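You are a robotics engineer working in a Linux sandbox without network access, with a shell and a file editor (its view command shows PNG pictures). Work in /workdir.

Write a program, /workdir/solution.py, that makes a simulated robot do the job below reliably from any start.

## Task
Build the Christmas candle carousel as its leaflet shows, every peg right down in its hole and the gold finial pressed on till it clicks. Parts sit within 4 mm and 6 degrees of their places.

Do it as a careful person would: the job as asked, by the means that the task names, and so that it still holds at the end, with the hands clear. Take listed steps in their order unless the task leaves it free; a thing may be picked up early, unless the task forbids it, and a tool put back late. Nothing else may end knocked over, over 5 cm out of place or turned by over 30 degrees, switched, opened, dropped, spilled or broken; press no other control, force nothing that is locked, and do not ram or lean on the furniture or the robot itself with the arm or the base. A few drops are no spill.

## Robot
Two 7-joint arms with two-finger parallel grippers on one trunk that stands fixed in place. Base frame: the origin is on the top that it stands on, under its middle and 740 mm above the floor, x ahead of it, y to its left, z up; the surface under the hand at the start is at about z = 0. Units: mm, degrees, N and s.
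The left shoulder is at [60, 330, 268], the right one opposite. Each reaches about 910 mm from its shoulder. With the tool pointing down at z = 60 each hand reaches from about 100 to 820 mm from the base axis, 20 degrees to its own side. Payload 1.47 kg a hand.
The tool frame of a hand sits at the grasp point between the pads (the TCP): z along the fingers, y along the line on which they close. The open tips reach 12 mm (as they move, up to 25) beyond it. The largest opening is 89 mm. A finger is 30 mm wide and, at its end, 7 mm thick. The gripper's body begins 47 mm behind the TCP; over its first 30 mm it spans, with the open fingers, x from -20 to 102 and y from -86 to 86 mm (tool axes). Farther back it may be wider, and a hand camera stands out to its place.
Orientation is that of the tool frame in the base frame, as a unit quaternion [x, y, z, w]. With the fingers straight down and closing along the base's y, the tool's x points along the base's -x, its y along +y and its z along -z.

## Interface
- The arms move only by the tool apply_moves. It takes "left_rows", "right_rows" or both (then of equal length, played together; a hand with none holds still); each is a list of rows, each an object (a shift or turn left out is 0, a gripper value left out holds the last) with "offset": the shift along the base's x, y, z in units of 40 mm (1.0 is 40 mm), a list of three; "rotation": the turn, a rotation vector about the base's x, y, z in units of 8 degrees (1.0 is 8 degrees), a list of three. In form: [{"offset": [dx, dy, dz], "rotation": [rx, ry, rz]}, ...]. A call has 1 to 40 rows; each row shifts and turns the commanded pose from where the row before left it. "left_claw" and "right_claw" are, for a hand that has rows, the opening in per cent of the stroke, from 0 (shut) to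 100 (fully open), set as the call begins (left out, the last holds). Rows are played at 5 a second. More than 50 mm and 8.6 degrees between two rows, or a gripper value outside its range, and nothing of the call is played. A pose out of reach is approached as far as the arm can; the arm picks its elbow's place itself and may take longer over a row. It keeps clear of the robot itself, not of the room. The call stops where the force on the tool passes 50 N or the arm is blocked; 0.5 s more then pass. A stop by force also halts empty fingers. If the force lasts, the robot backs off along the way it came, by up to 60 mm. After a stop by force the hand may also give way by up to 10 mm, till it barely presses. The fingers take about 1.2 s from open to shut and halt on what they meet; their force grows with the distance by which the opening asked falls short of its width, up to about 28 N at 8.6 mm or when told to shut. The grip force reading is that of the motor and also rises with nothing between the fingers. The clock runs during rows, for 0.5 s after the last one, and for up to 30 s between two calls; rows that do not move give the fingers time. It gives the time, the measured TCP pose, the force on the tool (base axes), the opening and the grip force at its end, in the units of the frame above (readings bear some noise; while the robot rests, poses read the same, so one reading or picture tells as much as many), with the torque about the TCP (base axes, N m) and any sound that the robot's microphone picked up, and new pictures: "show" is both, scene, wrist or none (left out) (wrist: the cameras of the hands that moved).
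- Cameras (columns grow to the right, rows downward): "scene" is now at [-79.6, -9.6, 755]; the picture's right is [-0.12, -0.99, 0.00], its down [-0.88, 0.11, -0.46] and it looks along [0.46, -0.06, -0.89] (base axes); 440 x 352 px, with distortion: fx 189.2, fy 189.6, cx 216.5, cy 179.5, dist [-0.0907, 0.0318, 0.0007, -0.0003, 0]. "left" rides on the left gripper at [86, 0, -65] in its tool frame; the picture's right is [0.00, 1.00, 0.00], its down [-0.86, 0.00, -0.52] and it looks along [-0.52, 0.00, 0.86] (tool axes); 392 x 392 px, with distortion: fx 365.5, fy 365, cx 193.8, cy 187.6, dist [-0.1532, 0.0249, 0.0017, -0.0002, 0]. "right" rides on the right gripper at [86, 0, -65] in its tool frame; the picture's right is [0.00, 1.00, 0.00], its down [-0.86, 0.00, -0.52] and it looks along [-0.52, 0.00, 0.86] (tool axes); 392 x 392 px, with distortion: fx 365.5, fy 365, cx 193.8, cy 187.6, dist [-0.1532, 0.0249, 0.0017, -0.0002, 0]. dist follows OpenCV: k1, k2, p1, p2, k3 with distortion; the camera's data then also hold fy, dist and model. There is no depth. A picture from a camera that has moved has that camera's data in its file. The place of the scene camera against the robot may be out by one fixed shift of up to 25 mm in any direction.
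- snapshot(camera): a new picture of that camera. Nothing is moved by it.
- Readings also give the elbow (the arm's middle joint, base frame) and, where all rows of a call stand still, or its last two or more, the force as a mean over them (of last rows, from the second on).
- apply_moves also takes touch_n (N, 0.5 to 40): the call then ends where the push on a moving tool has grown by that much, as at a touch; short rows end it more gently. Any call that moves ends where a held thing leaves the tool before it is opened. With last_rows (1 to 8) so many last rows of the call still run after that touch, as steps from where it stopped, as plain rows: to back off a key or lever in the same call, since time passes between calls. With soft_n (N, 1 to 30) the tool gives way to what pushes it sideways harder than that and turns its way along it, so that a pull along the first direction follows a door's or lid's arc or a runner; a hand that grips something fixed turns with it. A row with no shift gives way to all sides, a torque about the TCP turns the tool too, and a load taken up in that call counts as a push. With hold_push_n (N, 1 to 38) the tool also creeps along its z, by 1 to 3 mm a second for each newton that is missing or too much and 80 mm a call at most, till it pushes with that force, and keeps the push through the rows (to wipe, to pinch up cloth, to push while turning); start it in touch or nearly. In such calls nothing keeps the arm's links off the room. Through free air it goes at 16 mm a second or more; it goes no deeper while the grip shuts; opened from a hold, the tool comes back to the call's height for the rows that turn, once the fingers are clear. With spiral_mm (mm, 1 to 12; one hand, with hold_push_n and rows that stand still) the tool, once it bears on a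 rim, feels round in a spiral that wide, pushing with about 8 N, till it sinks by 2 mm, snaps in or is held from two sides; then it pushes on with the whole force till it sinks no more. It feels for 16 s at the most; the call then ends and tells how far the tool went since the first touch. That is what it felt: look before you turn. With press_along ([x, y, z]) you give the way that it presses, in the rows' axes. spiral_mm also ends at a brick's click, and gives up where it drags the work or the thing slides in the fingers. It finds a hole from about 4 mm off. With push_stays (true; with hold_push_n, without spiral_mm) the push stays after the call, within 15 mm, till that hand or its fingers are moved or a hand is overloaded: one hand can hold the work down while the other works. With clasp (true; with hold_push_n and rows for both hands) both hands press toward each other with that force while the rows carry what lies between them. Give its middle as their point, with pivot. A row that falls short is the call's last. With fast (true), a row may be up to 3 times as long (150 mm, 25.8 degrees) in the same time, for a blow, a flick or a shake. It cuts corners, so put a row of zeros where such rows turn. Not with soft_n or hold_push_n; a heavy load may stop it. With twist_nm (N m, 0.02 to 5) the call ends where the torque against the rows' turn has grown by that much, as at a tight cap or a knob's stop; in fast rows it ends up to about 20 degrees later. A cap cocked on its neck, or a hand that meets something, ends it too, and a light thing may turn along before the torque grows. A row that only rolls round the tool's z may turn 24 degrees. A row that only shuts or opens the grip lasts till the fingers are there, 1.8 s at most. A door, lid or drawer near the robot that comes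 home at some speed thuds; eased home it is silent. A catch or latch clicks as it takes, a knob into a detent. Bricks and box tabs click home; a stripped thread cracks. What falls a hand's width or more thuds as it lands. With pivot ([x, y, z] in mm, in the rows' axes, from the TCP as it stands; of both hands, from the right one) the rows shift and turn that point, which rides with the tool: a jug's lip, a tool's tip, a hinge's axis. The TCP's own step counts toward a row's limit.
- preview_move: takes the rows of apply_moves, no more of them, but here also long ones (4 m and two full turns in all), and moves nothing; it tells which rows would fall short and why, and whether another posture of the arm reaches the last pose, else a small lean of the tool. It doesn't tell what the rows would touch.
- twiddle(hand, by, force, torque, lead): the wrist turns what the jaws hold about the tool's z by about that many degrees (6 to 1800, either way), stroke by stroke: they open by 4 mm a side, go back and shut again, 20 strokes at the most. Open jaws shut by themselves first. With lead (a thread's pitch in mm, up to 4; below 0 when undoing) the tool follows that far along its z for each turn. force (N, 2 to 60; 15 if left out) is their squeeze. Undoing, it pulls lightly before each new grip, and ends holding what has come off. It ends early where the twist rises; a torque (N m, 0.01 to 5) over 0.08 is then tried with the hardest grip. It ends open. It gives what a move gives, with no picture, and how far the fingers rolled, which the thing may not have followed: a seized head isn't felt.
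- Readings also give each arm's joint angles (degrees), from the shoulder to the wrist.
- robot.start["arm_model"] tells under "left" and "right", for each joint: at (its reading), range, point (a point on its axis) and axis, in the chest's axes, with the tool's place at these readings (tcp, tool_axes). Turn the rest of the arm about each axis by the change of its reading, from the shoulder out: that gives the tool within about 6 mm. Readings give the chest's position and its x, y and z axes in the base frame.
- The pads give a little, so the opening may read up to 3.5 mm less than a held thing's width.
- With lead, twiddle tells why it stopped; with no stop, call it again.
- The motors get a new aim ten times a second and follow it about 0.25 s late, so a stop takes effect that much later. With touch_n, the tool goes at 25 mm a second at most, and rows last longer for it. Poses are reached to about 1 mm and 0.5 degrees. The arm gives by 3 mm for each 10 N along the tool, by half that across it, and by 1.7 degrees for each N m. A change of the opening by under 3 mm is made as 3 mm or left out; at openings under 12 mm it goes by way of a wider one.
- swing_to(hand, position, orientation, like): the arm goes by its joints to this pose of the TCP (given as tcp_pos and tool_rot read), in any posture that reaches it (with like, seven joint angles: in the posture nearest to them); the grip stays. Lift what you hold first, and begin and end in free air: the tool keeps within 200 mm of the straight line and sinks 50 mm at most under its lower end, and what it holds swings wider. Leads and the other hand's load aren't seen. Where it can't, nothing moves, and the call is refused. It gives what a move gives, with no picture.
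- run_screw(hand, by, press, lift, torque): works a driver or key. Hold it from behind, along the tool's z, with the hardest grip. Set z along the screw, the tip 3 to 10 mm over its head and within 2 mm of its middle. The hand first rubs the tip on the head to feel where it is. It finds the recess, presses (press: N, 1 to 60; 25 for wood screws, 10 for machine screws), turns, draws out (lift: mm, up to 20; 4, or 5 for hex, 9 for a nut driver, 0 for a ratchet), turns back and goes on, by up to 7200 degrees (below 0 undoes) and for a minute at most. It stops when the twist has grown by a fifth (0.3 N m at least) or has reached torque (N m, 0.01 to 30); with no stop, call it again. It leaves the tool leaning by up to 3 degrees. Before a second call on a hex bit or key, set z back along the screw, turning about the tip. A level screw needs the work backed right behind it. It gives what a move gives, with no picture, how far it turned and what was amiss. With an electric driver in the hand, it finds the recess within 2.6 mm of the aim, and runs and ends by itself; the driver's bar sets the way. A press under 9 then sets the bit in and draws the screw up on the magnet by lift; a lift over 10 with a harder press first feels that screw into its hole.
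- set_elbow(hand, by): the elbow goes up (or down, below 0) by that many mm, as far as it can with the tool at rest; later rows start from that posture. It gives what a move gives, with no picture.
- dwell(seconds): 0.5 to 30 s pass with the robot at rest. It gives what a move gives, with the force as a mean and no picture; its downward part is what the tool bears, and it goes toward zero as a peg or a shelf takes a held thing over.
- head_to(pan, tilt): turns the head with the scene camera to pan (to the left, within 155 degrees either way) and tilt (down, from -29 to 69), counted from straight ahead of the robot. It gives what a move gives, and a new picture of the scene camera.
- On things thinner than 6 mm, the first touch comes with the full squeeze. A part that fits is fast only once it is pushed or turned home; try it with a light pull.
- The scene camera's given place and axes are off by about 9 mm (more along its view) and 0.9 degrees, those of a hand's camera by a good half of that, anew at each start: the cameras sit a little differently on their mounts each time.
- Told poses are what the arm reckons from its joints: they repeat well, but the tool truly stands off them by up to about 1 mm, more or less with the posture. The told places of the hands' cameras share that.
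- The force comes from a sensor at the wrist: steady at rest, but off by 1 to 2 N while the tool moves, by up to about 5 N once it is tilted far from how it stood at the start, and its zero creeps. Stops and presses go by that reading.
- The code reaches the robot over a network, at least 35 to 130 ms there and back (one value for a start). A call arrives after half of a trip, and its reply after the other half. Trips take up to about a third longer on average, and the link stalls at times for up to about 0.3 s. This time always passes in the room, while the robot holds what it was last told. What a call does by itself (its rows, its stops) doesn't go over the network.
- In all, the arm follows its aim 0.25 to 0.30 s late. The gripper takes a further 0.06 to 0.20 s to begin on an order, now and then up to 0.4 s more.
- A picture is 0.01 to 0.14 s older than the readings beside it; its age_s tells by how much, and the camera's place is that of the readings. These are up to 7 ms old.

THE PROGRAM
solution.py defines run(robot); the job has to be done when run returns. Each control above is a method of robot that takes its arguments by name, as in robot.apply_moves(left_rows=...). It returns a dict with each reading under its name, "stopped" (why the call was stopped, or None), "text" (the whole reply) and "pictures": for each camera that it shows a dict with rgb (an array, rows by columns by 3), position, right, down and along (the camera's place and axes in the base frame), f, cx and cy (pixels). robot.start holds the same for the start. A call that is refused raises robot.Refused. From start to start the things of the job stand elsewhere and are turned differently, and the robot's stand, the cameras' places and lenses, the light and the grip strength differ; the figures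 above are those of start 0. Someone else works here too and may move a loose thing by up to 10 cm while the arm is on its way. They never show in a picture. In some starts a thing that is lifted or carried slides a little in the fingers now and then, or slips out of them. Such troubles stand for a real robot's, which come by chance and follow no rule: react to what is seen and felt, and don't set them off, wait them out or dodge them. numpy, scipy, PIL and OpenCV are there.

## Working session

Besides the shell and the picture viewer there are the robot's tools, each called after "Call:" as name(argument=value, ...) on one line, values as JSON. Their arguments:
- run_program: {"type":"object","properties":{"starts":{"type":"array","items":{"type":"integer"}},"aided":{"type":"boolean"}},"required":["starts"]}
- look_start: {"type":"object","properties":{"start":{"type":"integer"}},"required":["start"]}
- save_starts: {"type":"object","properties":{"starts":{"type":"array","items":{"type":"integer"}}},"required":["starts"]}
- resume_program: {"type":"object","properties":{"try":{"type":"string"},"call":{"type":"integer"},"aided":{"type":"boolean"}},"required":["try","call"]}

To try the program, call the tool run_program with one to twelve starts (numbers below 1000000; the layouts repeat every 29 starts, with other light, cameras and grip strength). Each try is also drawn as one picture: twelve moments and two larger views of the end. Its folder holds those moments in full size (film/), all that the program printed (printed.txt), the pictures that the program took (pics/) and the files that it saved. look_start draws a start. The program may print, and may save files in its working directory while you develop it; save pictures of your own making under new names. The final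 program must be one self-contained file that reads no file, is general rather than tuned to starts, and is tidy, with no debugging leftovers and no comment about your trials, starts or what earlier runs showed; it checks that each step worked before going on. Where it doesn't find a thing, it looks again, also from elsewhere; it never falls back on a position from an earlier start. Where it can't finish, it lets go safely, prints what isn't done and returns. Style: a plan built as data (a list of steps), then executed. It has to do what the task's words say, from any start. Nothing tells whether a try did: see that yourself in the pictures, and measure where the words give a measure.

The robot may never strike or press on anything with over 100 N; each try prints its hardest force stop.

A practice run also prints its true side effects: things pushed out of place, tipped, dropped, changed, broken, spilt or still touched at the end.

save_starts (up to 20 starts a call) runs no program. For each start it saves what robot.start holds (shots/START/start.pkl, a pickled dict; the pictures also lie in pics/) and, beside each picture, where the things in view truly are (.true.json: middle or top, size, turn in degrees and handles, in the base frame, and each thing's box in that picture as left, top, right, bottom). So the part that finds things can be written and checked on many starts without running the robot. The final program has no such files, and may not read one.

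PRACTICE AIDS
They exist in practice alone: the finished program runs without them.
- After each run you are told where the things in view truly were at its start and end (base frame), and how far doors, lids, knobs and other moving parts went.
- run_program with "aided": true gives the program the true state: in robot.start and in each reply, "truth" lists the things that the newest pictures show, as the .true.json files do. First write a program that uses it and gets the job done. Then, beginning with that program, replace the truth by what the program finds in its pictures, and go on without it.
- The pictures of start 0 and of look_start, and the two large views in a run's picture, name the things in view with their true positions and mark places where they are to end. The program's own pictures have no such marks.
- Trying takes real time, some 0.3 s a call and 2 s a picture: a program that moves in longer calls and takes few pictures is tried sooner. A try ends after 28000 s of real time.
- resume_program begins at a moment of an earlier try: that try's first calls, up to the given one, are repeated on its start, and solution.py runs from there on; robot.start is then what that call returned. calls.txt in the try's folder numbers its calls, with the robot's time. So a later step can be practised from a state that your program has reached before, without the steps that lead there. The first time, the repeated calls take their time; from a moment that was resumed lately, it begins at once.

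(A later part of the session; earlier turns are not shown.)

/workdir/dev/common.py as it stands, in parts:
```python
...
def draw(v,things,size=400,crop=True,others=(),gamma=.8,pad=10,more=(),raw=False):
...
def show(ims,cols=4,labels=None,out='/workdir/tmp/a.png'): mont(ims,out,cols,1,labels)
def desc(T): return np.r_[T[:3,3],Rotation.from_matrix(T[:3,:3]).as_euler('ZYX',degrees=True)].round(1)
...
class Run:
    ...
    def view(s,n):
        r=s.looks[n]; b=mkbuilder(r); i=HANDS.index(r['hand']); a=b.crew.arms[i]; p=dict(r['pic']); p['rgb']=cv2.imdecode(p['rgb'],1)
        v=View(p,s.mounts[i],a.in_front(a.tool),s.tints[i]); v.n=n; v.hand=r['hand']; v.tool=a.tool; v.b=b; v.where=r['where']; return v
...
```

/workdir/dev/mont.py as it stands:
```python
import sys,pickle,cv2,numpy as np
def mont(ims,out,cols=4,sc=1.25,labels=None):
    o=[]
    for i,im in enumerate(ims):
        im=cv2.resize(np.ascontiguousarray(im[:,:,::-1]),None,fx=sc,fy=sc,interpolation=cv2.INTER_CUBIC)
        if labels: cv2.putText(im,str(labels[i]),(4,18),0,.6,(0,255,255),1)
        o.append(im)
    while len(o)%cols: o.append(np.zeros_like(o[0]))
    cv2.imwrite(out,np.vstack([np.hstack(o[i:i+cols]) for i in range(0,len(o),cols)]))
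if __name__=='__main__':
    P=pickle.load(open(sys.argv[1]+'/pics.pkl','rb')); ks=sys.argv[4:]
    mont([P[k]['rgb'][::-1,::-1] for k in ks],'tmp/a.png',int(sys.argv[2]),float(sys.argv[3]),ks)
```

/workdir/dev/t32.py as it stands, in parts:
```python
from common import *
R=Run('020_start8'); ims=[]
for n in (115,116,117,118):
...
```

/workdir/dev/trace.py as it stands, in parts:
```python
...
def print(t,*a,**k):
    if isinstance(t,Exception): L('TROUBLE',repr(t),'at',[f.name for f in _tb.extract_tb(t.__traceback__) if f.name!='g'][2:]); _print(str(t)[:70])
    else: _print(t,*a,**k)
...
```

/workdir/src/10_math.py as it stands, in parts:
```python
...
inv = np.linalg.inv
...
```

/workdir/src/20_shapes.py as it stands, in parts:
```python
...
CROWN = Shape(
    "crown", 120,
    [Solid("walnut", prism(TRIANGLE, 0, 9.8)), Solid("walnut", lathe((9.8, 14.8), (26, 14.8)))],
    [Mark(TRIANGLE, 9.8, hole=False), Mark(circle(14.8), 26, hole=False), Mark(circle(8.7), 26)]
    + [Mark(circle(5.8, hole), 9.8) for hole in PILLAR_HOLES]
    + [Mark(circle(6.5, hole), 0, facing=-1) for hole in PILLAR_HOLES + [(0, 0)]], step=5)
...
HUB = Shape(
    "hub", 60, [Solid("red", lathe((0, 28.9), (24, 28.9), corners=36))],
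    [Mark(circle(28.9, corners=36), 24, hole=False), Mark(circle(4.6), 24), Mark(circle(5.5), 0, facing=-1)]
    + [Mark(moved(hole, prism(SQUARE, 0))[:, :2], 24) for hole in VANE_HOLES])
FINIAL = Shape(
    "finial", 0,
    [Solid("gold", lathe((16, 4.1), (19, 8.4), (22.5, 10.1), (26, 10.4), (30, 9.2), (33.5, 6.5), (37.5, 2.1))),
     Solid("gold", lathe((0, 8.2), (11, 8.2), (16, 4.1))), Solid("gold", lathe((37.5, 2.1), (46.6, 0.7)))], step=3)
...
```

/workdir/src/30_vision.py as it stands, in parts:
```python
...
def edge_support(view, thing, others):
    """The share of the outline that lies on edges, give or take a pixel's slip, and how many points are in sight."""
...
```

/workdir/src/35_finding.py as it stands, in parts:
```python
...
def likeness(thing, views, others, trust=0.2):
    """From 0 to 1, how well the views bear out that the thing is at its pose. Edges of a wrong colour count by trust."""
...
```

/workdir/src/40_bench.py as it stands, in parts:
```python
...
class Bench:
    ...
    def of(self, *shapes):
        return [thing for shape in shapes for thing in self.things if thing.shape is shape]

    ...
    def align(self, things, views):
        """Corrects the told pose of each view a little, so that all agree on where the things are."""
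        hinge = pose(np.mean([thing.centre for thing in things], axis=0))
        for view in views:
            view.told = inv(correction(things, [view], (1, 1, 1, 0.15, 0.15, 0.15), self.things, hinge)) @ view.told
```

View /workdir/tmp/a.png

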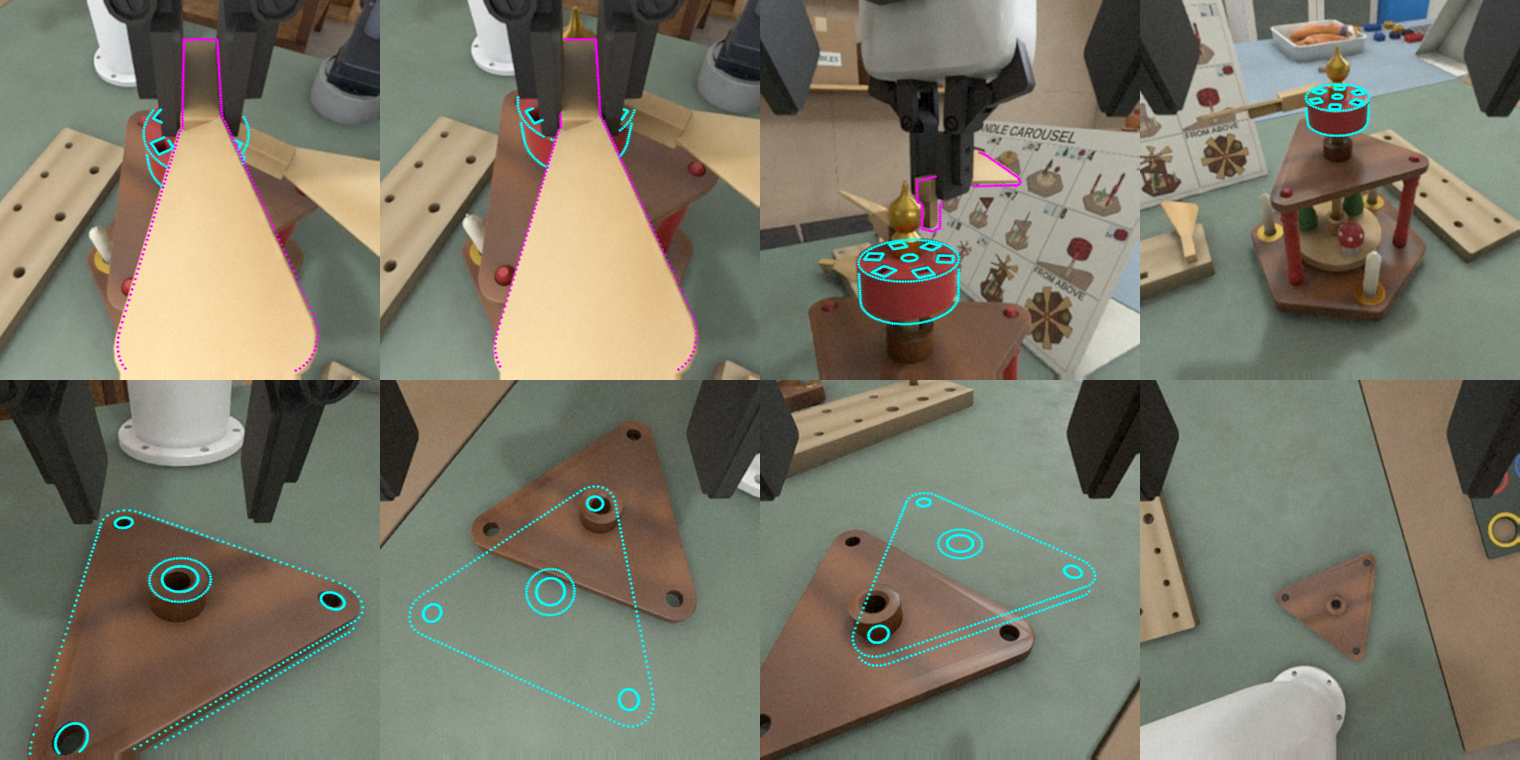

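```bash
cd /workdir/dev; sed -n 120,270p ../src/30_vision.py; cat > t33.py <<'E'
from common import *
R=Run('020_start8'); ims=[]
V=[R.view(n) for n in (116,117)]; b=V[1].b; hub,=b.bench.of(HUB); T=b.bench.things
for t in (hub,*b.crew.held,*b.bench.of(FINIAL,CROWN)):
    print(t.shape.name,[np.round(edge_support(v,t,[o for o in T if o is not t]),2) for v in V],[round(likeness(t,[v],T,.7),2) for v in V])
ims.append(draw(V[1],[hub]+b.crew.held+b.bench.of(FINIAL),600,others=T,pad=40,more=b.bench.of(CROWN)))
for k in range(3):
    old=V[1].told.copy(); b.bench.align([hub],V); print(desc(inv(old)@V[1].told),[round(likeness(hub,[v],T,.7),2) for v in V])
ims.append(draw(V[1],[hub]+b.crew.held+b.bench.of(FINIAL),600,others=T,pad=40,more=b.bench.of(CROWN)))
show(ims,2)
E
python3 t33.py; grep mount ../runs/020_start8/log.txt
```

```text
    points, normals = np.vstack(points), np.vstack(normals)
    keep = view.shows(points, [Thing(shape, frame), *others])
    return points[keep], normals[keep]


class Trace:
    """A thing's outline in a camera, and by how many pixels it moves as the thing moves about the hinge."""

    def __init__(self, camera, thing, others, hinge):
        points, self.normals = outline(camera, thing.shape, thing.pose, others)
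        seen = moved(inv(camera.pose), points)
        pull = np.c_[self.normals, -(self.normals * seen[:, :2]).sum(1) / seen[:, 2]] * camera.focal / seen[:, 2:]
        pull = pull @ camera.pose[:3, :3].T @ hinge[:3, :3]
        self.pixels, self.count = camera.pixels(points), len(points)
        self.slope = np.c_[pull, np.radians(np.cross(moved(inv(hinge), points), pull)), np.ones(self.count)]
        self.slack = 0.7 + 0.25 * camera.focal / seen[:, 2]
        self.weight = 60 / max(self.count, 60)

    @property
    def information(self):
        return (self.slope.T * self.weight / self.slack ** 2) @ self.slope


def doubt(traces):
    """The variance that a fit to all these traces would leave in the place and the lean of their thing."""
    variance = np.diag(inv(np.diag([0.1] * 6 + [10]) + sum(trace.information for trace in traces)))
    return variance @ (1, 1, 0.5, 0.1, 0.1, 0, 0)


class Edges(Trace):
    """The edges that a picture has across the outline, as far out as the thing's spread may carry it."""

    def __init__(self, view, thing, others, hinge, spread, least):
        super().__init__(view, thing, others, hinge)
        if self.count < 8:
            return
        self.reach = np.ceil(np.clip(2.2 * norm(self.slope[:, :6] * spread, axis=1).max(), least, 60))
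        steps = np.arange(-self.reach - 1, self.reach + 1.1, 0.5)
        across = self.pixels[:, None] + self.normals[:, None] * steps[:, None]
        tangents = (self.normals[:, ::-1] * (1, -1))[:, None]
        before, middle, after = (sampled(view.image, across + k * tangents) @ OPPONENT.T for k in (-1, 0, 1))
        mean = (before + middle + after) / 3
        step, sideways = norm(mean[:, 4:] - mean[:, :-4], axis=2), norm((after - before)[:, 2:-2], axis=2)
        peak = np.pad((step[:, 1:-1] > step[:, :-2]) & (step[:, 1:-1] >= step[:, 2:]), ((0, 0), (1, 1)))
        self.merit = peak * step ** 2 / (step ** 2 + sideways ** 2 + 5.0 ** 2)
        lower, higher = np.roll(step, 1, axis=1), np.roll(step, -1, axis=1)
        self.offset = steps[2:-2] + peak * 0.25 * (lower - higher) / np.minimum(lower - 2 * step + higher, -1e-6)

    def votes(self, changes, blur):
        """How much edge the outline would lie on after each of these small changes of the pose."""
        width = 2 * blur
        spread = cv2.GaussianBlur(np.float32(self.merit), (int(3 * width) * 2 + 1, 1), width) * 2.5 * width
        index = np.clip(np.round(2 * (changes @ self.slope[:, :6].T + self.reach)), 0, 4 * self.reach).astype(int)
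        return np.minimum(spread, 1)[np.arange(self.count), index].sum(1) * self.weight

    def nearest(self, change, width):
        """For each point, the likeliest edge's offset and how well it agrees."""
        miss = (self.offset - (self.slope @ change)[:, None]) / (width * self.slack[:, None])
        agreement = self.merit * np.exp(-0.5 * miss ** 2)
        best = np.arange(self.count), agreement.argmax(1)
        return self.offset[best], agreement[best]


def correction(things, views, spread, others, hinge):
    """The common motion that lays the outlines of the things best on the pictures' edges.

    The spread tells how far they may shift along and turn about the axes of the hinge.
    """
    others = [other for other in others if other not in things]
    spread, total, result = np.array(spread, float), np.zeros(7), np.eye(4)
    stiffness = np.diag(1 / np.r_[spread, 0.3] ** 2)
    for share, width in ((1.0, 2.0), (0.0, 1.5), (0.0, 1.0)):
        pivot = hinge @ shift(*total[:3])
        group = [Thing(thing.shape, result @ thing.pose) for thing in things]
        seen = [Edges(view, one, others + [rest for rest in group if rest is not one], pivot, share * spread, 4 * width)
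                for view in views for one in group]
        seen = [edges for edges in seen if edges.count >= 8]
        if not seen:
            break
        change = np.r_[likeliest(seen, spread) if share else np.zeros(6), total[6]]
        total[6] = 0
        for _ in range(4):
            left, right = stiffness.copy(), -stiffness @ total
            for edges in seen:
                offset, agreement = edges.nearest(change, width)
                weighted = edges.slope.T * agreement * edges.weight / edges.slack ** 2
                left, right = left + weighted @ edges.slope, right + weighted @ offset
            change = np.linalg.solve(left, right)
        total += change
        result = pivot @ motion(change) @ inv(pivot) @ result
    return result


def likeliest(seen, spread):
    """The change within the spread that gathers the most votes, by sampling ever nearer to the best ones."""
    best, chance = np.zeros((1, 6)), np.random.default_rng(0)
    for scatter in (1.0, 0.4, 0.2):
        tries = np.vstack([best, chance.choice(best, 400) + chance.normal(size=(400, 6)) * spread * scatter])
        votes = sum(edges.votes(tries, max(1.0, edges.reach * scatter / 10)) for edges in seen)
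        best = tries[np.argsort(0.3 * ((tries / spread) ** 2).sum(1) - votes)[:8]]
    return best[0]


def fitted(thing, views, spread, others=(), hinge=None):
    return correction([thing], views, spread, others, pose(thing.centre) if hinge is None else hinge) @ thing.pose


def edge_support(view, thing, others):
    """The share of the outline that lies on edges, give or take a pixel's slip, and how many points are in sight."""
    edges = Edges(view, thing, [other for other in others if other is not thing], thing.pose, np.zeros(6), 5)
    if edges.count < 8:
        return 0.0, 0
    offset, agreement = edges.nearest(np.zeros(7), 1.5)
    weighted = edges.slope[:, :3].T * agreement * edges.weight
    slip = np.linalg.solve(weighted @ edges.slope[:, :3] + 2 * np.eye(3), weighted @ offset)
    return edges.nearest(np.r_[slip, np.zeros(4)], 1.0)[1].mean(), edges.count


def nearest_twin(shape, frame, reference):
    """Of the poses in which the shape looks the same, the one that is turned most like the reference."""
    relative = inv(frame) @ reference
    spin = bearing((relative[0, 0] + relative[1, 1], relative[1, 0] - relative[0, 1]))
    return frame @ turn("z", spin - wrap(spin, shape.period) if shape.period else spin)


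def sighting(thing, view):
    """Where one view by itself shows the thing, however its camera sits on the mount; or None."""
    for spread in (7, 11, 15):
        guess = Thing(thing.shape, fitted(thing, [view], (spread, spread, 7, 1, 1, 1)))
        guess.pose = fitted(guess, [view], (2, 2, 2, 1, 1, 1))
        if likeness(guess, [view], [], 0.7) > GOOD:
            return guess.pose
    return None


def mount_from(sightings):
    """The camera mount by which the views' sightings of the base agree, and what they still miss by."""
    marks, first = prism(np.vstack([PILLAR_HOLES, CANDLE_CUPS, [(0, 0)]]), 26), next(iter(sightings.values()))
    places = {view: moved(nearest_twin(BASE, at, first), marks) for view, at in sightings.items()}
    seen = [(view, view.pixels(points), view.shows(points, [])) for view, points in places.items()]
    level = shift(*first[:2, 3]) @ turn("z", bearing(first[:, 0]))
    prior = np.array([8, 8, 8, 1, 1, 1, 30, 30, 0.1, 0.1, 0.1, 10]) / 0.4

    def misses(unknown):
        mount, base = motion(unknown[:6]), nudged(level, unknown[6:])
        off = [(view.pixels(marks, view.pose @ inv(view.told @ mount) @ base) - pixels)[shown].ravel()
               for view, pixels, shown in seen]
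        return np.concatenate(off + [unknown / prior])

    solved = least_squares(misses, np.zeros(12), loss="soft_l1")
    return motion(solved.x[:6]), np.median(np.abs(solved.fun))
hub [array([ 0.79, 86.  ]), array([  0.36, 313.  ])] [np.float64(0.79), np.float64(0.36)]
vane [array([  0.9, 166. ]), array([ 0.36, 81.  ])] [np.float64(0.9), np.float64(0.36)]
finial [array([ 0.48, 36.  ]), array([ 0.38, 93.  ])] [np.float64(0.48), np.float64(0.38)]
crown [array([  0.71, 168.  ]), array([  0.29, 192.  ])] [np.float64(0.71), np.float64(0.29)]
[-1.5 -1.1 -1.   0.1  0.   0. ] [np.float64(0.82), np.float64(0.72)]
[-0.2  0.2 -0.6  0.1  0.   0. ] [np.float64(0.82), np.float64(0.73)]
[-0.1  0.2 -0.4  0.   0.   0. ] [np.float64(0.82), np.float64(0.74)]
[15 30s] mount left [ 3.7 -2.9  0.9 -0.1  0.2 -0.2]
[34 65s] mount right [ 0.2 -0.7  1.7 -0.6  0.1 -0.9]
```

View /workdir/tmp/a.png

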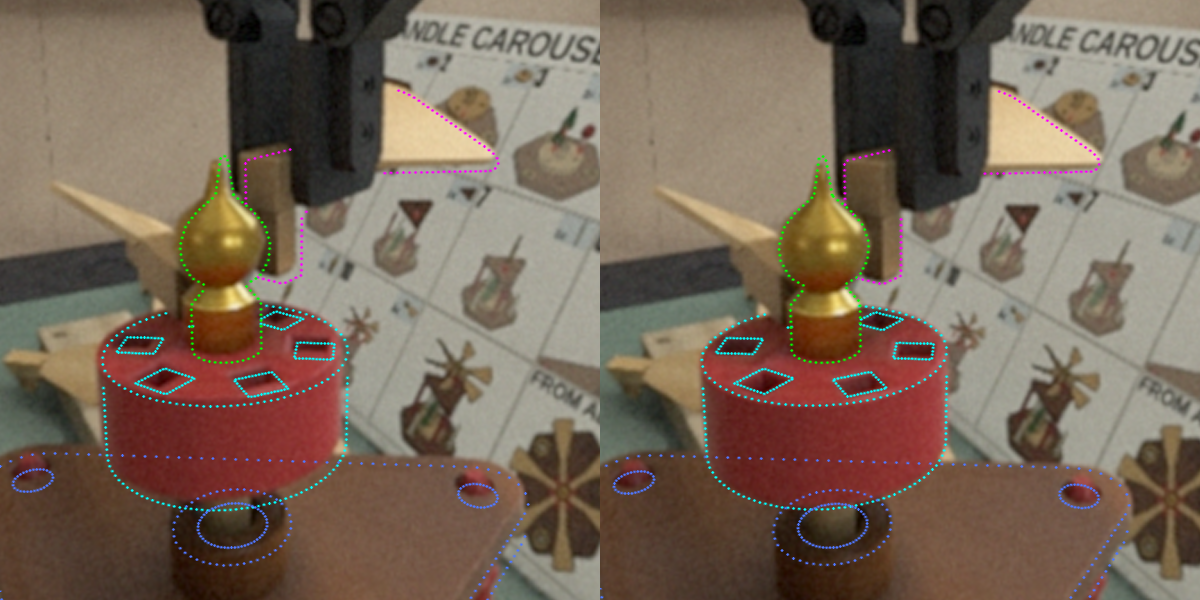

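```bash
cd /workdir && wc -l src/*.py && cat src/40_bench.py
```

```text
## Run 014
Press from above works (snap at 14-25 N); 'held thing left the tool' stop after it is benign. resume_program replay is slow (25 min) and NOT faithful (dev/mkres.py builds a resumed solution).
Once in ~130 insertions the scene jumped at first contact (crown: pillar out, candle thrown, base moved 4 mm) -> need audit + repair.
Controller refused ("would meet the robot's body") with my own-arm gaps at 18 (wrist balls) / 30 (hand).
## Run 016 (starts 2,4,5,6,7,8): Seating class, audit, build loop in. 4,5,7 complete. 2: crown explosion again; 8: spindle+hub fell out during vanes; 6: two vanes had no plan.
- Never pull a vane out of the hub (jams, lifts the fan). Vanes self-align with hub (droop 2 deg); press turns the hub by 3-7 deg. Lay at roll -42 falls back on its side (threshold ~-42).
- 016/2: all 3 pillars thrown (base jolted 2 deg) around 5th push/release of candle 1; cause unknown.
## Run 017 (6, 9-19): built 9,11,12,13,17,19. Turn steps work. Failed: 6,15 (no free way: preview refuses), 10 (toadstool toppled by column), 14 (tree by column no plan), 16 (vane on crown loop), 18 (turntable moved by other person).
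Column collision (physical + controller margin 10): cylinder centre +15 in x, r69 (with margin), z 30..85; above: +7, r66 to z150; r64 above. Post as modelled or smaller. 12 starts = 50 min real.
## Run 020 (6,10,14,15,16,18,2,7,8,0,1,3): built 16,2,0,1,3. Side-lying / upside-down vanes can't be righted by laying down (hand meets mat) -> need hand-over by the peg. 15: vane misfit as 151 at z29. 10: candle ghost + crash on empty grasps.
   100 src/10_math.py
   277 src/20_shapes.py
    71 src/25_plan.py
   270 src/30_vision.py
   220 src/35_finding.py
   240 src/40_bench.py
   105 src/50_chain.py
   162 src/60_arm.py
   163 src/65_space.py
   239 src/70_grasps.py
   218 src/75_crew.py
    68 src/77_handover.py
   108 src/78_seating.py
   397 src/80_builder.py
  2638 total


# ---------------------------------------------------------------- what stands where

# How many there are of each, with those first that help to tell the later ones.
INVENTORY = {BASE: 1, STAND: 1, RACK: 1, LEAFLET: 1, TURNTABLE: 1, CROWN: 1, HUB: 1, TOADSTOOL: 1, TREE: 2, FINIAL: 1,
             VANE: 6, PILLAR: 3, CANDLE: 3, SPINDLE: 1}
# How far a part may shift and turn in its seat.
PLAY = {BASE: (3, 3, 0.2, 0.1, 0.1, 1.5), TURNTABLE: (1.5, 1.5, 0.3, 0.3, 0.3, 5), CROWN: (1.5, 1.5, 0.4, 0.3, 0.3, 1),
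        SPINDLE: (0.5, 0.5, 0.5, 0.3, 0.3, 0.01), HUB: (1.3, 1.3, 0.5, 1, 1, 5), PILLAR: (0.7, 0.7, 0.3, 1, 1, 0.01)}
ANY_PLAY = (1.5, 1.5, 3, 3, 3, 3)
ROTORS = (TURNTABLE, HUB)
VANE_DROOP = shift(z=0.6) @ turn("y", 2)


def holes_for(shape, holder):
    """The poses in which a shape goes into the holder."""
    holes = [seat for step in INSERTS if (step.shape, step.parent) == (shape, holder.shape) for seat in step.seats]
    return [holder.pose @ hole for hole in holes or STORED[shape][1]]


def in_its_hole(thing):
    """The pose in which the thing sits straight and right down in its hole. What turns freely keeps its turn."""
    hole = min(holes_for(thing.shape, thing.home), key=lambda one: apart(one, thing.pose)[0])
    if thing.shape in ROTORS:
        return hole @ turn("z", bearing((inv(hole) @ thing.pose)[:, 0]))
    if (thing.shape, thing.home.shape) == (VANE, HUB):
        return hole @ VANE_DROOP
    return nearest_twin(thing.shape, hole, thing.pose)


def at_rest(thing, heights):
    """The pose that is most like the thing's own, of those in which it rests at one of the heights."""
    up, lowest = thing.pose[2, :3], thing.cloud[:, 2].min()
    rest = min(rests(thing.shape), key=lambda one: norm(one[2, :3] - up) if thing.shape is VANE else abs(one[2, 2] - up[2]))
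    axis = 0 if thing.shape is VANE or rest[2, 2] > 0.99 else 2
    place = shift(*thing.centre[:2], min(heights, key=lambda height: abs(height - lowest)))
    return place @ turn("z", bearing(thing.pose[:, axis]) - bearing(rest[:, axis])) @ rest


class Bench:
    """The things on the mat, as far as the pictures have shown them."""

    def __init__(self):
        self.things, self.dropped = [], set()
        self.fixtures = [Thing(POST, np.eye(4))] + [Thing(COLUMN, shift(60, 330 * side)) for side in SIDE.values()]

    def of(self, *shapes):
        return [thing for shape in shapes for thing in self.things if thing.shape is shape]

    def missing(self, shape):
        return INVENTORY[shape] - len(self.of(shape))

    def riders(self, thing):
        """What sits in the thing, and what sits in that."""
        return [rider for one in self.things if one.home is thing for rider in (one, *self.riders(one))]

    def turning_with(self, thing):
        """What sits in a part that turns freely, and so shows how that is turned."""
        return self.riders(thing) if thing.shape in ROTORS else []

    def twist(self, rotor):
        """How far a part that turns freely is out of line with the base."""
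        base, = self.of(BASE)
        return wrap(bearing((inv(base.pose) @ rotor.pose)[:, 0]), rotor.shape.period)

    def lined_up(self, rotor):
        """The pose in which a part that turns freely is in line with the base and over its middle."""
        base, = self.of(BASE)
        return shift(*(base.pose - rotor.pose)[:2, 3]) @ rotor.pose @ turn("z", -self.twist(rotor))

    def built(self, *shapes):
        """The parts of these shapes that are in the carousel."""
        carousel = [part for base in self.of(BASE) for part in (base, *self.riders(base))]
        return [thing for thing in self.of(*shapes) if thing in carousel]

    def loose(self, *shapes):
        return [thing for thing in self.of(*shapes) if thing not in self.built(*shapes)]

    def strays(self):
        """The parts that lie loose on the carousel."""
        base, = self.of(BASE)
        return [thing for thing in self.loose(*PARTS)
                if norm((thing.centre - base.centre)[:2]) < 100 and thing.centre[2] > base.deck]

    def neighbours(self, thing):
        """The loose parts that are near enough to be in a hand's way, the nearest first."""
        distances = {other: norm((other.cloud - thing.centre)[:, :2], axis=1).min()
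                     for other in self.loose(*PARTS) if other is not thing and other.home not in self.of(STAND)}
        return sorted((other for other in distances if distances[other] < 130), key=distances.get)

    def free_seats(self, step):
        parent, = self.built(step.parent)
        taken = [inv(parent.pose) @ thing.pose for thing in self.things if thing.home is parent]
        return [seat for seat in step.seats if all(apart(seat, other)[0] > 9 for other in taken)]

    @property
    def middle(self):
        return self.of(BASE)[0].pose[1, 3] if self.of(BASE) else 0.0

    def on_mat(self, point):
        return -60 < point[0] < 700 and -560 < point[1] - self.middle < 620

    @property
    def obstacles(self):
        fences = [shift(720 if self.of(LEAFLET) else 520), shift(300, self.middle - 640) @ turn("z", -90)]
        return self.things + self.fixtures + [Thing(BEYOND, fence) for fence in fences]

    @property
    def reserved(self):
        """The room that the whole carousel will take."""
        return [Thing(envelope(125), base.pose) for base in self.of(BASE)]

    def move(self, thing, frame):
        change = frame @ inv(thing.pose)
        for one in [thing] + self.riders(thing):
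            one.pose = change @ one.pose

    def forget(self, thing):
        gone = [thing] + self.riders(thing)
        self.things = [one for one in self.things if one not in gone]

    def write_off(self, thing):
        """Forgets a thing that has fallen, so that it is looked for in odd places too."""
        self.dropped |= {one.shape for one in [thing] + self.riders(thing)}
        self.forget(thing)

    def in_sight(self, thing, views):
        """Whether enough of the thing would show in the views to miss it."""
        others = [other for other in self.things if other is not thing]
        points = thing.cloud[::1 + len(thing.shape.cloud) // 60]
        return any(view.shows(points, others).mean() > 0.45 for view in views)

    def best_fit(self, thing, views, spread):
        """A copy of the thing, fitted to the views: as it would sit or lie by itself, or else within wider spreads."""
        spread, guesses = np.array(spread, float), []
        load = [Thing(one.shape, inv(thing.pose) @ in_its_hole(one)) for one in self.turning_with(thing)]
        others = [other for other in self.things if other not in (thing, *self.turning_with(thing))]
        if thing.home:
            tries = [(in_its_hole(thing), [spread])]
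        else:
            heights = [0.0] + [top.deck for top in self.of(RACK, STAND, BASE, TURNTABLE) if top is not thing]
            tries = [(at_rest(thing, heights), [np.minimum(spread, (99, 99, 0.5, 1.5, 1.5, 99))]), (thing.pose, [spread])]
            if thing.merit > GOOD and max(apart(nearest_twin(thing.shape, tries[0][0], thing.pose), thing.pose)) > 5:
                tries.reverse()

        def group(frame):
            return [Thing(thing.shape, frame)] + [Thing(one.shape, frame @ one.pose) for one in load]

        for frame, spreads in tries + [(thing.pose, [2.5 * spread, spread])]:
            hinge = frame if thing.home else pose(thing.centre)
            for allowed in spreads + [0.4 * spreads[-1]]:
                frame = correction(group(frame), views, allowed, others, hinge) @ frame
            guess, *carried = group(nearest_twin(thing.shape, frame, thing.pose))
            guess.merit = likeness(guess, views, others + carried, 0.7) - 0.04 * bool(guesses)
            guesses.append(guess)
            if guess.merit > GOOD:
                break
        return max(guesses, key=lambda one: one.merit)

    def refit(self, thing, views, spread):
        """Moves the thing to where the views show it. Tells whether they do show it there."""
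        guess = self.best_fit(thing, views, spread)
        if guess.merit > LIKELY:
            self.move(thing, guess.pose)
            thing.merit = guess.merit
            for one in self.turning_with(thing):
                one.pose = in_its_hole(one)
        return guess.merit > LIKELY

    def find_top_side(self, vane, views):
        """From afar, a vane looks alike either way up. Takes it to lie the way that these close views bear out."""
        guesses = []
        for _ in range(2):
            guesses.append(self.best_fit(vane, views, looseness(vane, 3)))
            vane.pose = vane.pose @ shift(z=16) @ turn("x", 180)
        if guesses[1].merit > max(guesses[0].merit, SURE):
            vane.pose = guesses[1].pose

    def fallen(self, views):
        """The parts of the carousel that the views should show in their seats, and don't."""
        base, = self.of(BASE)
        return [part for part in self.riders(base)
                if self.in_sight(part, views) and likeness(part, views, self.things, 0.7) < LIKELY
                and self.best_fit(part, views, ANY_PLAY).merit < LIKELY]

    def nested(self, shape, views):
        """Fitted guesses at things of a shape that have dropped into a hole that is made for them."""
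        holders = self.built(*(step.parent for step in INSERTS if step.shape is shape)) + self.of(*STORED.get(shape, ())[:1])
        guesses = [Thing(shape, hole, holder) for holder in holders for hole in holes_for(shape, holder)]
        for guess in guesses:
            guess.pose = fitted(guess, views, (1, 1, 0.5, 1, 1, 2), self.things, guess.pose)
        return [guess for guess in guesses if likeness(guess, views, self.things) > GOOD]

    def search(self, shape, views, least=LIKELY):
        """Adds the missing things of a shape that the views show."""
        count, found = self.missing(shape), []
        if count and shape in (STAND, RACK):
            found = holder_with_contents(shape, views, self.things, self.on_mat)
        elif count and shape is LEAFLET:
            found = best_of(leaflet_guesses(views, self.things), views, self.things, 1)
        elif count:
            dropped = shape in self.dropped
            supports = self.of(RACK, STAND, BASE, TURNTABLE, CROWN) if dropped else self.of(RACK) * (shape is VANE)
            guesses = candidates(shape, views, self.things, 6 + 5 * count + 10 * dropped, self.on_mat, supports)
            found = best_of(guesses + self.nested(shape, views), views, self.things, count)
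        self.things += [thing for thing in found if thing.merit > least]
        for base, pillar in product(self.of(BASE), found if shape is PILLAR else []):
            # Both ends look alike; a pillar that has toppled has its foot towards the base.
            if pillar.lying and (pillar.centre - base.centre) @ pillar.pose[:3, 2] < 0:
                pillar.pose = pillar.pose @ shift(z=141.3) @ DOWN

    def review(self, views, held=(), least=LIKELY):
        """Drops the things that the views should show and don't, and looks for all that are missing."""
        for thing in [one for one in self.things if one.home is None and one not in held]:
            if self.in_sight(thing, views) and self.best_fit(thing, views, 0.5 * looseness(thing, 4)).merit < LIKELY:
                if thing.shape is BASE:
                    self.follow_base(thing, views)
                else:
                    self.forget(thing)
        for shape in INVENTORY:
            self.search(shape, views, least)

    def follow_base(self, base, views):
        """Finds the base anew, with all that is built on it."""
        others = [thing for thing in self.things if thing is not base and thing not in self.riders(base)]
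        for found in best_of(candidates(BASE, views, others, 10, self.on_mat), views, others, 1):
            self.move(base, nearest_twin(BASE, found.pose, base.pose))

    def register(self, guides, views):
        """Fits the guides to the views, then each view to the guides. Tells whether the views show the guides."""
        seen = [self.refit(guide, views, PLAY[guide.shape]) for guide in guides]
        self.align(guides, views)
        return any(seen)

    def align(self, things, views):
        """Corrects the told pose of each view a little, so that all agree on where the things are."""
        hinge = pose(np.mean([thing.centre for thing in things], axis=0))
        for view in views:
            view.told = inv(correction(things, [view], (1, 1, 1, 0.15, 0.15, 0.15), self.things, hinge)) @ view.told
```

```bash
cd /workdir && cat dev/trace.py && cat dev/ed.py && cat mk.sh
```

```text
# ================= dev trace (not part of the final program)
import warnings; warnings.filterwarnings('ignore','Gimbal')
import pickle as _pk, time as _time, traceback as _tb, sys as _sys
np.set_printoptions(precision=1,suppress=True,linewidth=200)
_S=dict(calls=0,looks=0,t=0.0,b=None,t0=_time.time())
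_log=open('log.txt','w'); _rec=open('looks.pkl','wb'); _st=open('states.pkl','wb')
def L(*a):
    print(f"[{_S['calls']} {_S['t']:.0f}s]",*a,file=_log); _log.flush()
def _d(T): return np.r_[T[:3,3],Rotation.from_matrix(T[:3,:3]).as_euler('ZYX',degrees=True)].round(1)
def _six(T): return np.r_[T[:3,3],rotvec(T)].round(1)
def _things():
    T=_S['b'].bench.things
    return [(t.shape.name,t.pose.copy(),T.index(t.home) if t.home in T else None,t.merit) for t in T]
def _state():
    b=_S['b']; T=b.bench.things
    return dict(call=_S['calls'],things=_things(),read={k:v for k,v in b.crew.arms[0].readings.items() if k not in('pictures','truth','text')},
        arms=[dict(mount=a.mount.copy(),tint=a.tint,held=T.index(a.held) if a.held in T else None,grip=a.grip) for a in b.crew.arms])
def _wrap(cls,name,before=None,after=None):
    if not hasattr(cls,name): return
    f=getattr(cls,name)
    def g(self,*a,**k):
        c=before(self,*a,**k) if before else None
        r=f(self,*a,**k)
        if after: after(self,r,c,*a,**k)
        return r
    setattr(cls,name,g)
def _where():
    f=_sys._getframe(); out=[]
    while f:
        n=f.f_code.co_name
        if n not in('g','call','play','h','run','_run','build','proceed','advance','add_part','fit_in','<lambda>','<genexpr>') and not n.startswith('_'): out.append(n)
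        if n=='run': break
        f=f.f_back
    return '/'.join(out[::-1])
class _Robot:
    def __init__(s,r): s.r=r; s.start=r.start; s.Refused=r.Refused; s.keys=set(r.start)
    def __getattr__(s,n):
        def h(**k):
            if n=='preview_move':
                r=s.r.preview_move(**k)
                if 'every row' not in r['text']: L('PREVIEW',r['text'][:150],_where())
                return r
            _S['calls']+=1
            try: r=getattr(s.r,n)(**k)
            except s.Refused as e: L('REFUSED',n,e); raise
            _S['t']=r.get('time',0); hand=k.get('hand') or ('left' if 'left_rows' in k else 'right')
            extra={x:r[x] for x in r if x not in s.keys and not any(y in x for y in('mean force','joints allow','truth','stopped in'))}
            o={x:k[x] for x in k if x not in('left_rows','right_rows','position','orientation','like','hand')}
            L('   .',_where(),hand[0],np.array(r[hand+'_tcp_pos']),'F',np.array(r[hand+'_force']),'w',r[hand+'_gripper_width'],o or '',('STOP '+r['stopped'][11:90]) if r['stopped'] else '')
            if extra: L('SOUND',str(extra)[:150],_where())
            if r.get('truth'): _S['truth']=r['truth']
            return r
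        return h
def _look(a,v,c):
    _S['looks']+=1; v.n=_S['looks']; p=dict(a.readings['pictures'][a.hand]); p['rgb']=cv2.imencode('.png',np.asarray(p['rgb'],np.uint8))[1]
    _pk.dump(dict(_state(),n=v.n,hand=a.hand,pic=p,where=_where(),truth=_S.pop('truth',None)),_rec); _rec.flush()
    L('  look',v.n,a.hand,_where())
_wrap(Arm,'look',after=_look)
_wrap(Builder,'__init__',after=lambda b,r,c,*a:_S.update(b=b))
def _adv(b,step):
    L('=== advance',step,'real',round(_time.time()-_S['t0']),'cpu',round(_time.process_time())); _pk.dump(_state(),_st); _st.flush()
_wrap(Builder,'advance',_adv)
def _ch(b,t,t0,thing,goals,above,kind):
    L('choose',thing.shape.name,_d(thing.pose),kind.__name__[:4]+('-relay' if 'relay' in _where() else '-direct'),round(_time.process_time()-t0,1),'s ->',
      t and (t.arm.hand,'cost',round(float(t.cost),1),'grasp',_d(t.grasp.frame).tolist(),'take',_d(thing.pose@t.grasp.frame@DOWN)[3:].tolist(),'leave',_d(t.goal@t.grasp.frame@DOWN).tolist(),'goal',_d(t.goal)[3:].tolist(),t.take_clearance,t.leave_clearance,t.short))
_wrap(Builder,'choose',lambda *a:_time.process_time(),_ch)
def _rf(b,r,p0,thing,views,*a,**k): L('    refit',thing.shape.name,[getattr(v,'n',0) for v in views],r and round(float(thing.merit),2),'d',np.r_[(thing.pose-p0)[:3,3],rotvec(thing.pose@inv(p0))],'->',_d(thing.pose))
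_wrap(Bench,'refit',lambda b,t,*a,**k:t.pose,_rf)
def _me(s,r,g0,views): arm=s.arm; L('  measure',arm.held.shape.name,[v.n for v in views],r,round(float(arm.held.merit),2),'dgrip',np.r_[(arm.grip-g0)[:3,3],rotvec(arm.grip@inv(g0))])
_wrap(Seating,'measure',lambda s,*a,**k:s.arm.grip,_me)
def _se(b,r,old,shape,*a,**k):
    for t in b.things:
        if t not in old: L('  found',t.shape.name,round(float(t.merit),2),_d(t.pose))
    if b.missing(shape): L('  MISSING',shape.name,b.missing(shape))
_wrap(Bench,'search',lambda b,*a,**k:list(b.things),_se)
_wrap(Bench,'forget',lambda b,t:L('  forget',t.shape.name,_d(t.pose)))
_wrap(Crew,'calibrate',after=lambda c,r,_,arm:L('mount',arm.hand,_six(arm.mount)))
_print=print
def print(t,*a,**k):
    if isinstance(t,Exception): L('TROUBLE',repr(t),'at',[f.name for f in _tb.extract_tb(t.__traceback__) if f.name!='g'][2:]); _print(str(t)[:70])
    else: _print(t,*a,**k)
_wrap(Seating,'__init__',after=lambda s,*a:_S.update(seat=s))
def _gl(a,r,c,*x,**k):
    s=_S.get('seat')
    if s and a.held is s.part and 'insert' in _where() and 'travel' not in _where():
        g,t=s.seat,s.part; L('    at',np.r_[(t.pose-g)[:3,3],rotvec(t.pose@inv(g))],'touch' if r else '',k)
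_wrap(Arm,'glide',after=_gl); _wrap(Arm,'settle',after=_gl)
def _off(t):
    b=_S['b'].bench.of(BASE)[0]; y=lambda u:round(float(wrap(bearing((inv(b.pose)@u.pose)[:,0]),60 if u.shape in(HUB,VANE) else 120)),1)
    return t.shape.name,_six(inv(in_its_hole(t))@t.pose).tolist(),round(float(t.merit),2),*(['yaw',y(t)] if t.shape.period else []),*(['parent yaw',y(t.home)] if t.home.shape in(HUB,TURNTABLE) else [])
_wrap(Seating,'release',after=lambda s,r,c:L('SEATED',*_off(s.part)))
_wrap(Builder,'audit',after=lambda b,r,c:L('AUDIT',r,[round(float(b.bench.twist(t)),1) for t in b.bench.built(*ROTORS)]))
_wrap(Bench,'fallen',after=lambda b,r,c,v:r and L('FALLEN',[t.shape.name for t in r],[x.n for x in v]))
_wrap(Bench,'twist',after=lambda b,r,c,t:'line_up' in _where() and L('  twist',t.shape.name,round(float(r),1),(t.pose-b.of(BASE)[0].pose)[:2,3]))
_run=run
def run(robot):
    try: _run(_Robot(robot))
    except Exception:
        L('CRASH',_tb.format_exc()); print(_tb.format_exc()[-600:])
    finally:
        if _S['b']: _pk.dump(_state(),_st); _st.flush()
        L('end real',round(_time.time()-_S['t0']),'cpu',round(_time.process_time()))
import glob
def rep(old,new,count=1):
    hits=[(f,open(f).read()) for f in sorted(glob.glob('/workdir/src/*.py'))+['/workdir/dev/trace.py'] if old in open(f).read()]
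    n=sum(s.count(old) for _,s in hits)
    assert n==count or (count is None and n), (n,old)
    for f,s in hits: open(f,'w').write(s.replace(old,new))
def between(a,b,new):
    hits=[f for f in sorted(glob.glob('/workdir/src/*.py')) if a in open(f).read()]; assert len(hits)==1,(hits,a)
    s=open(hits[0]).read(); assert s.count(a)==1,a; i=s.index(a); j=s.index(b,i+1) if b else len(s); open(hits[0],'w').write(s[:i]+new+s[j:])
#!/bin/bash
# ./mk.sh [dev extras...]
cd /workdir; cat src/*.py "$@" > solution.py; python3 -m py_compile solution.py && wc -l solution.py
```

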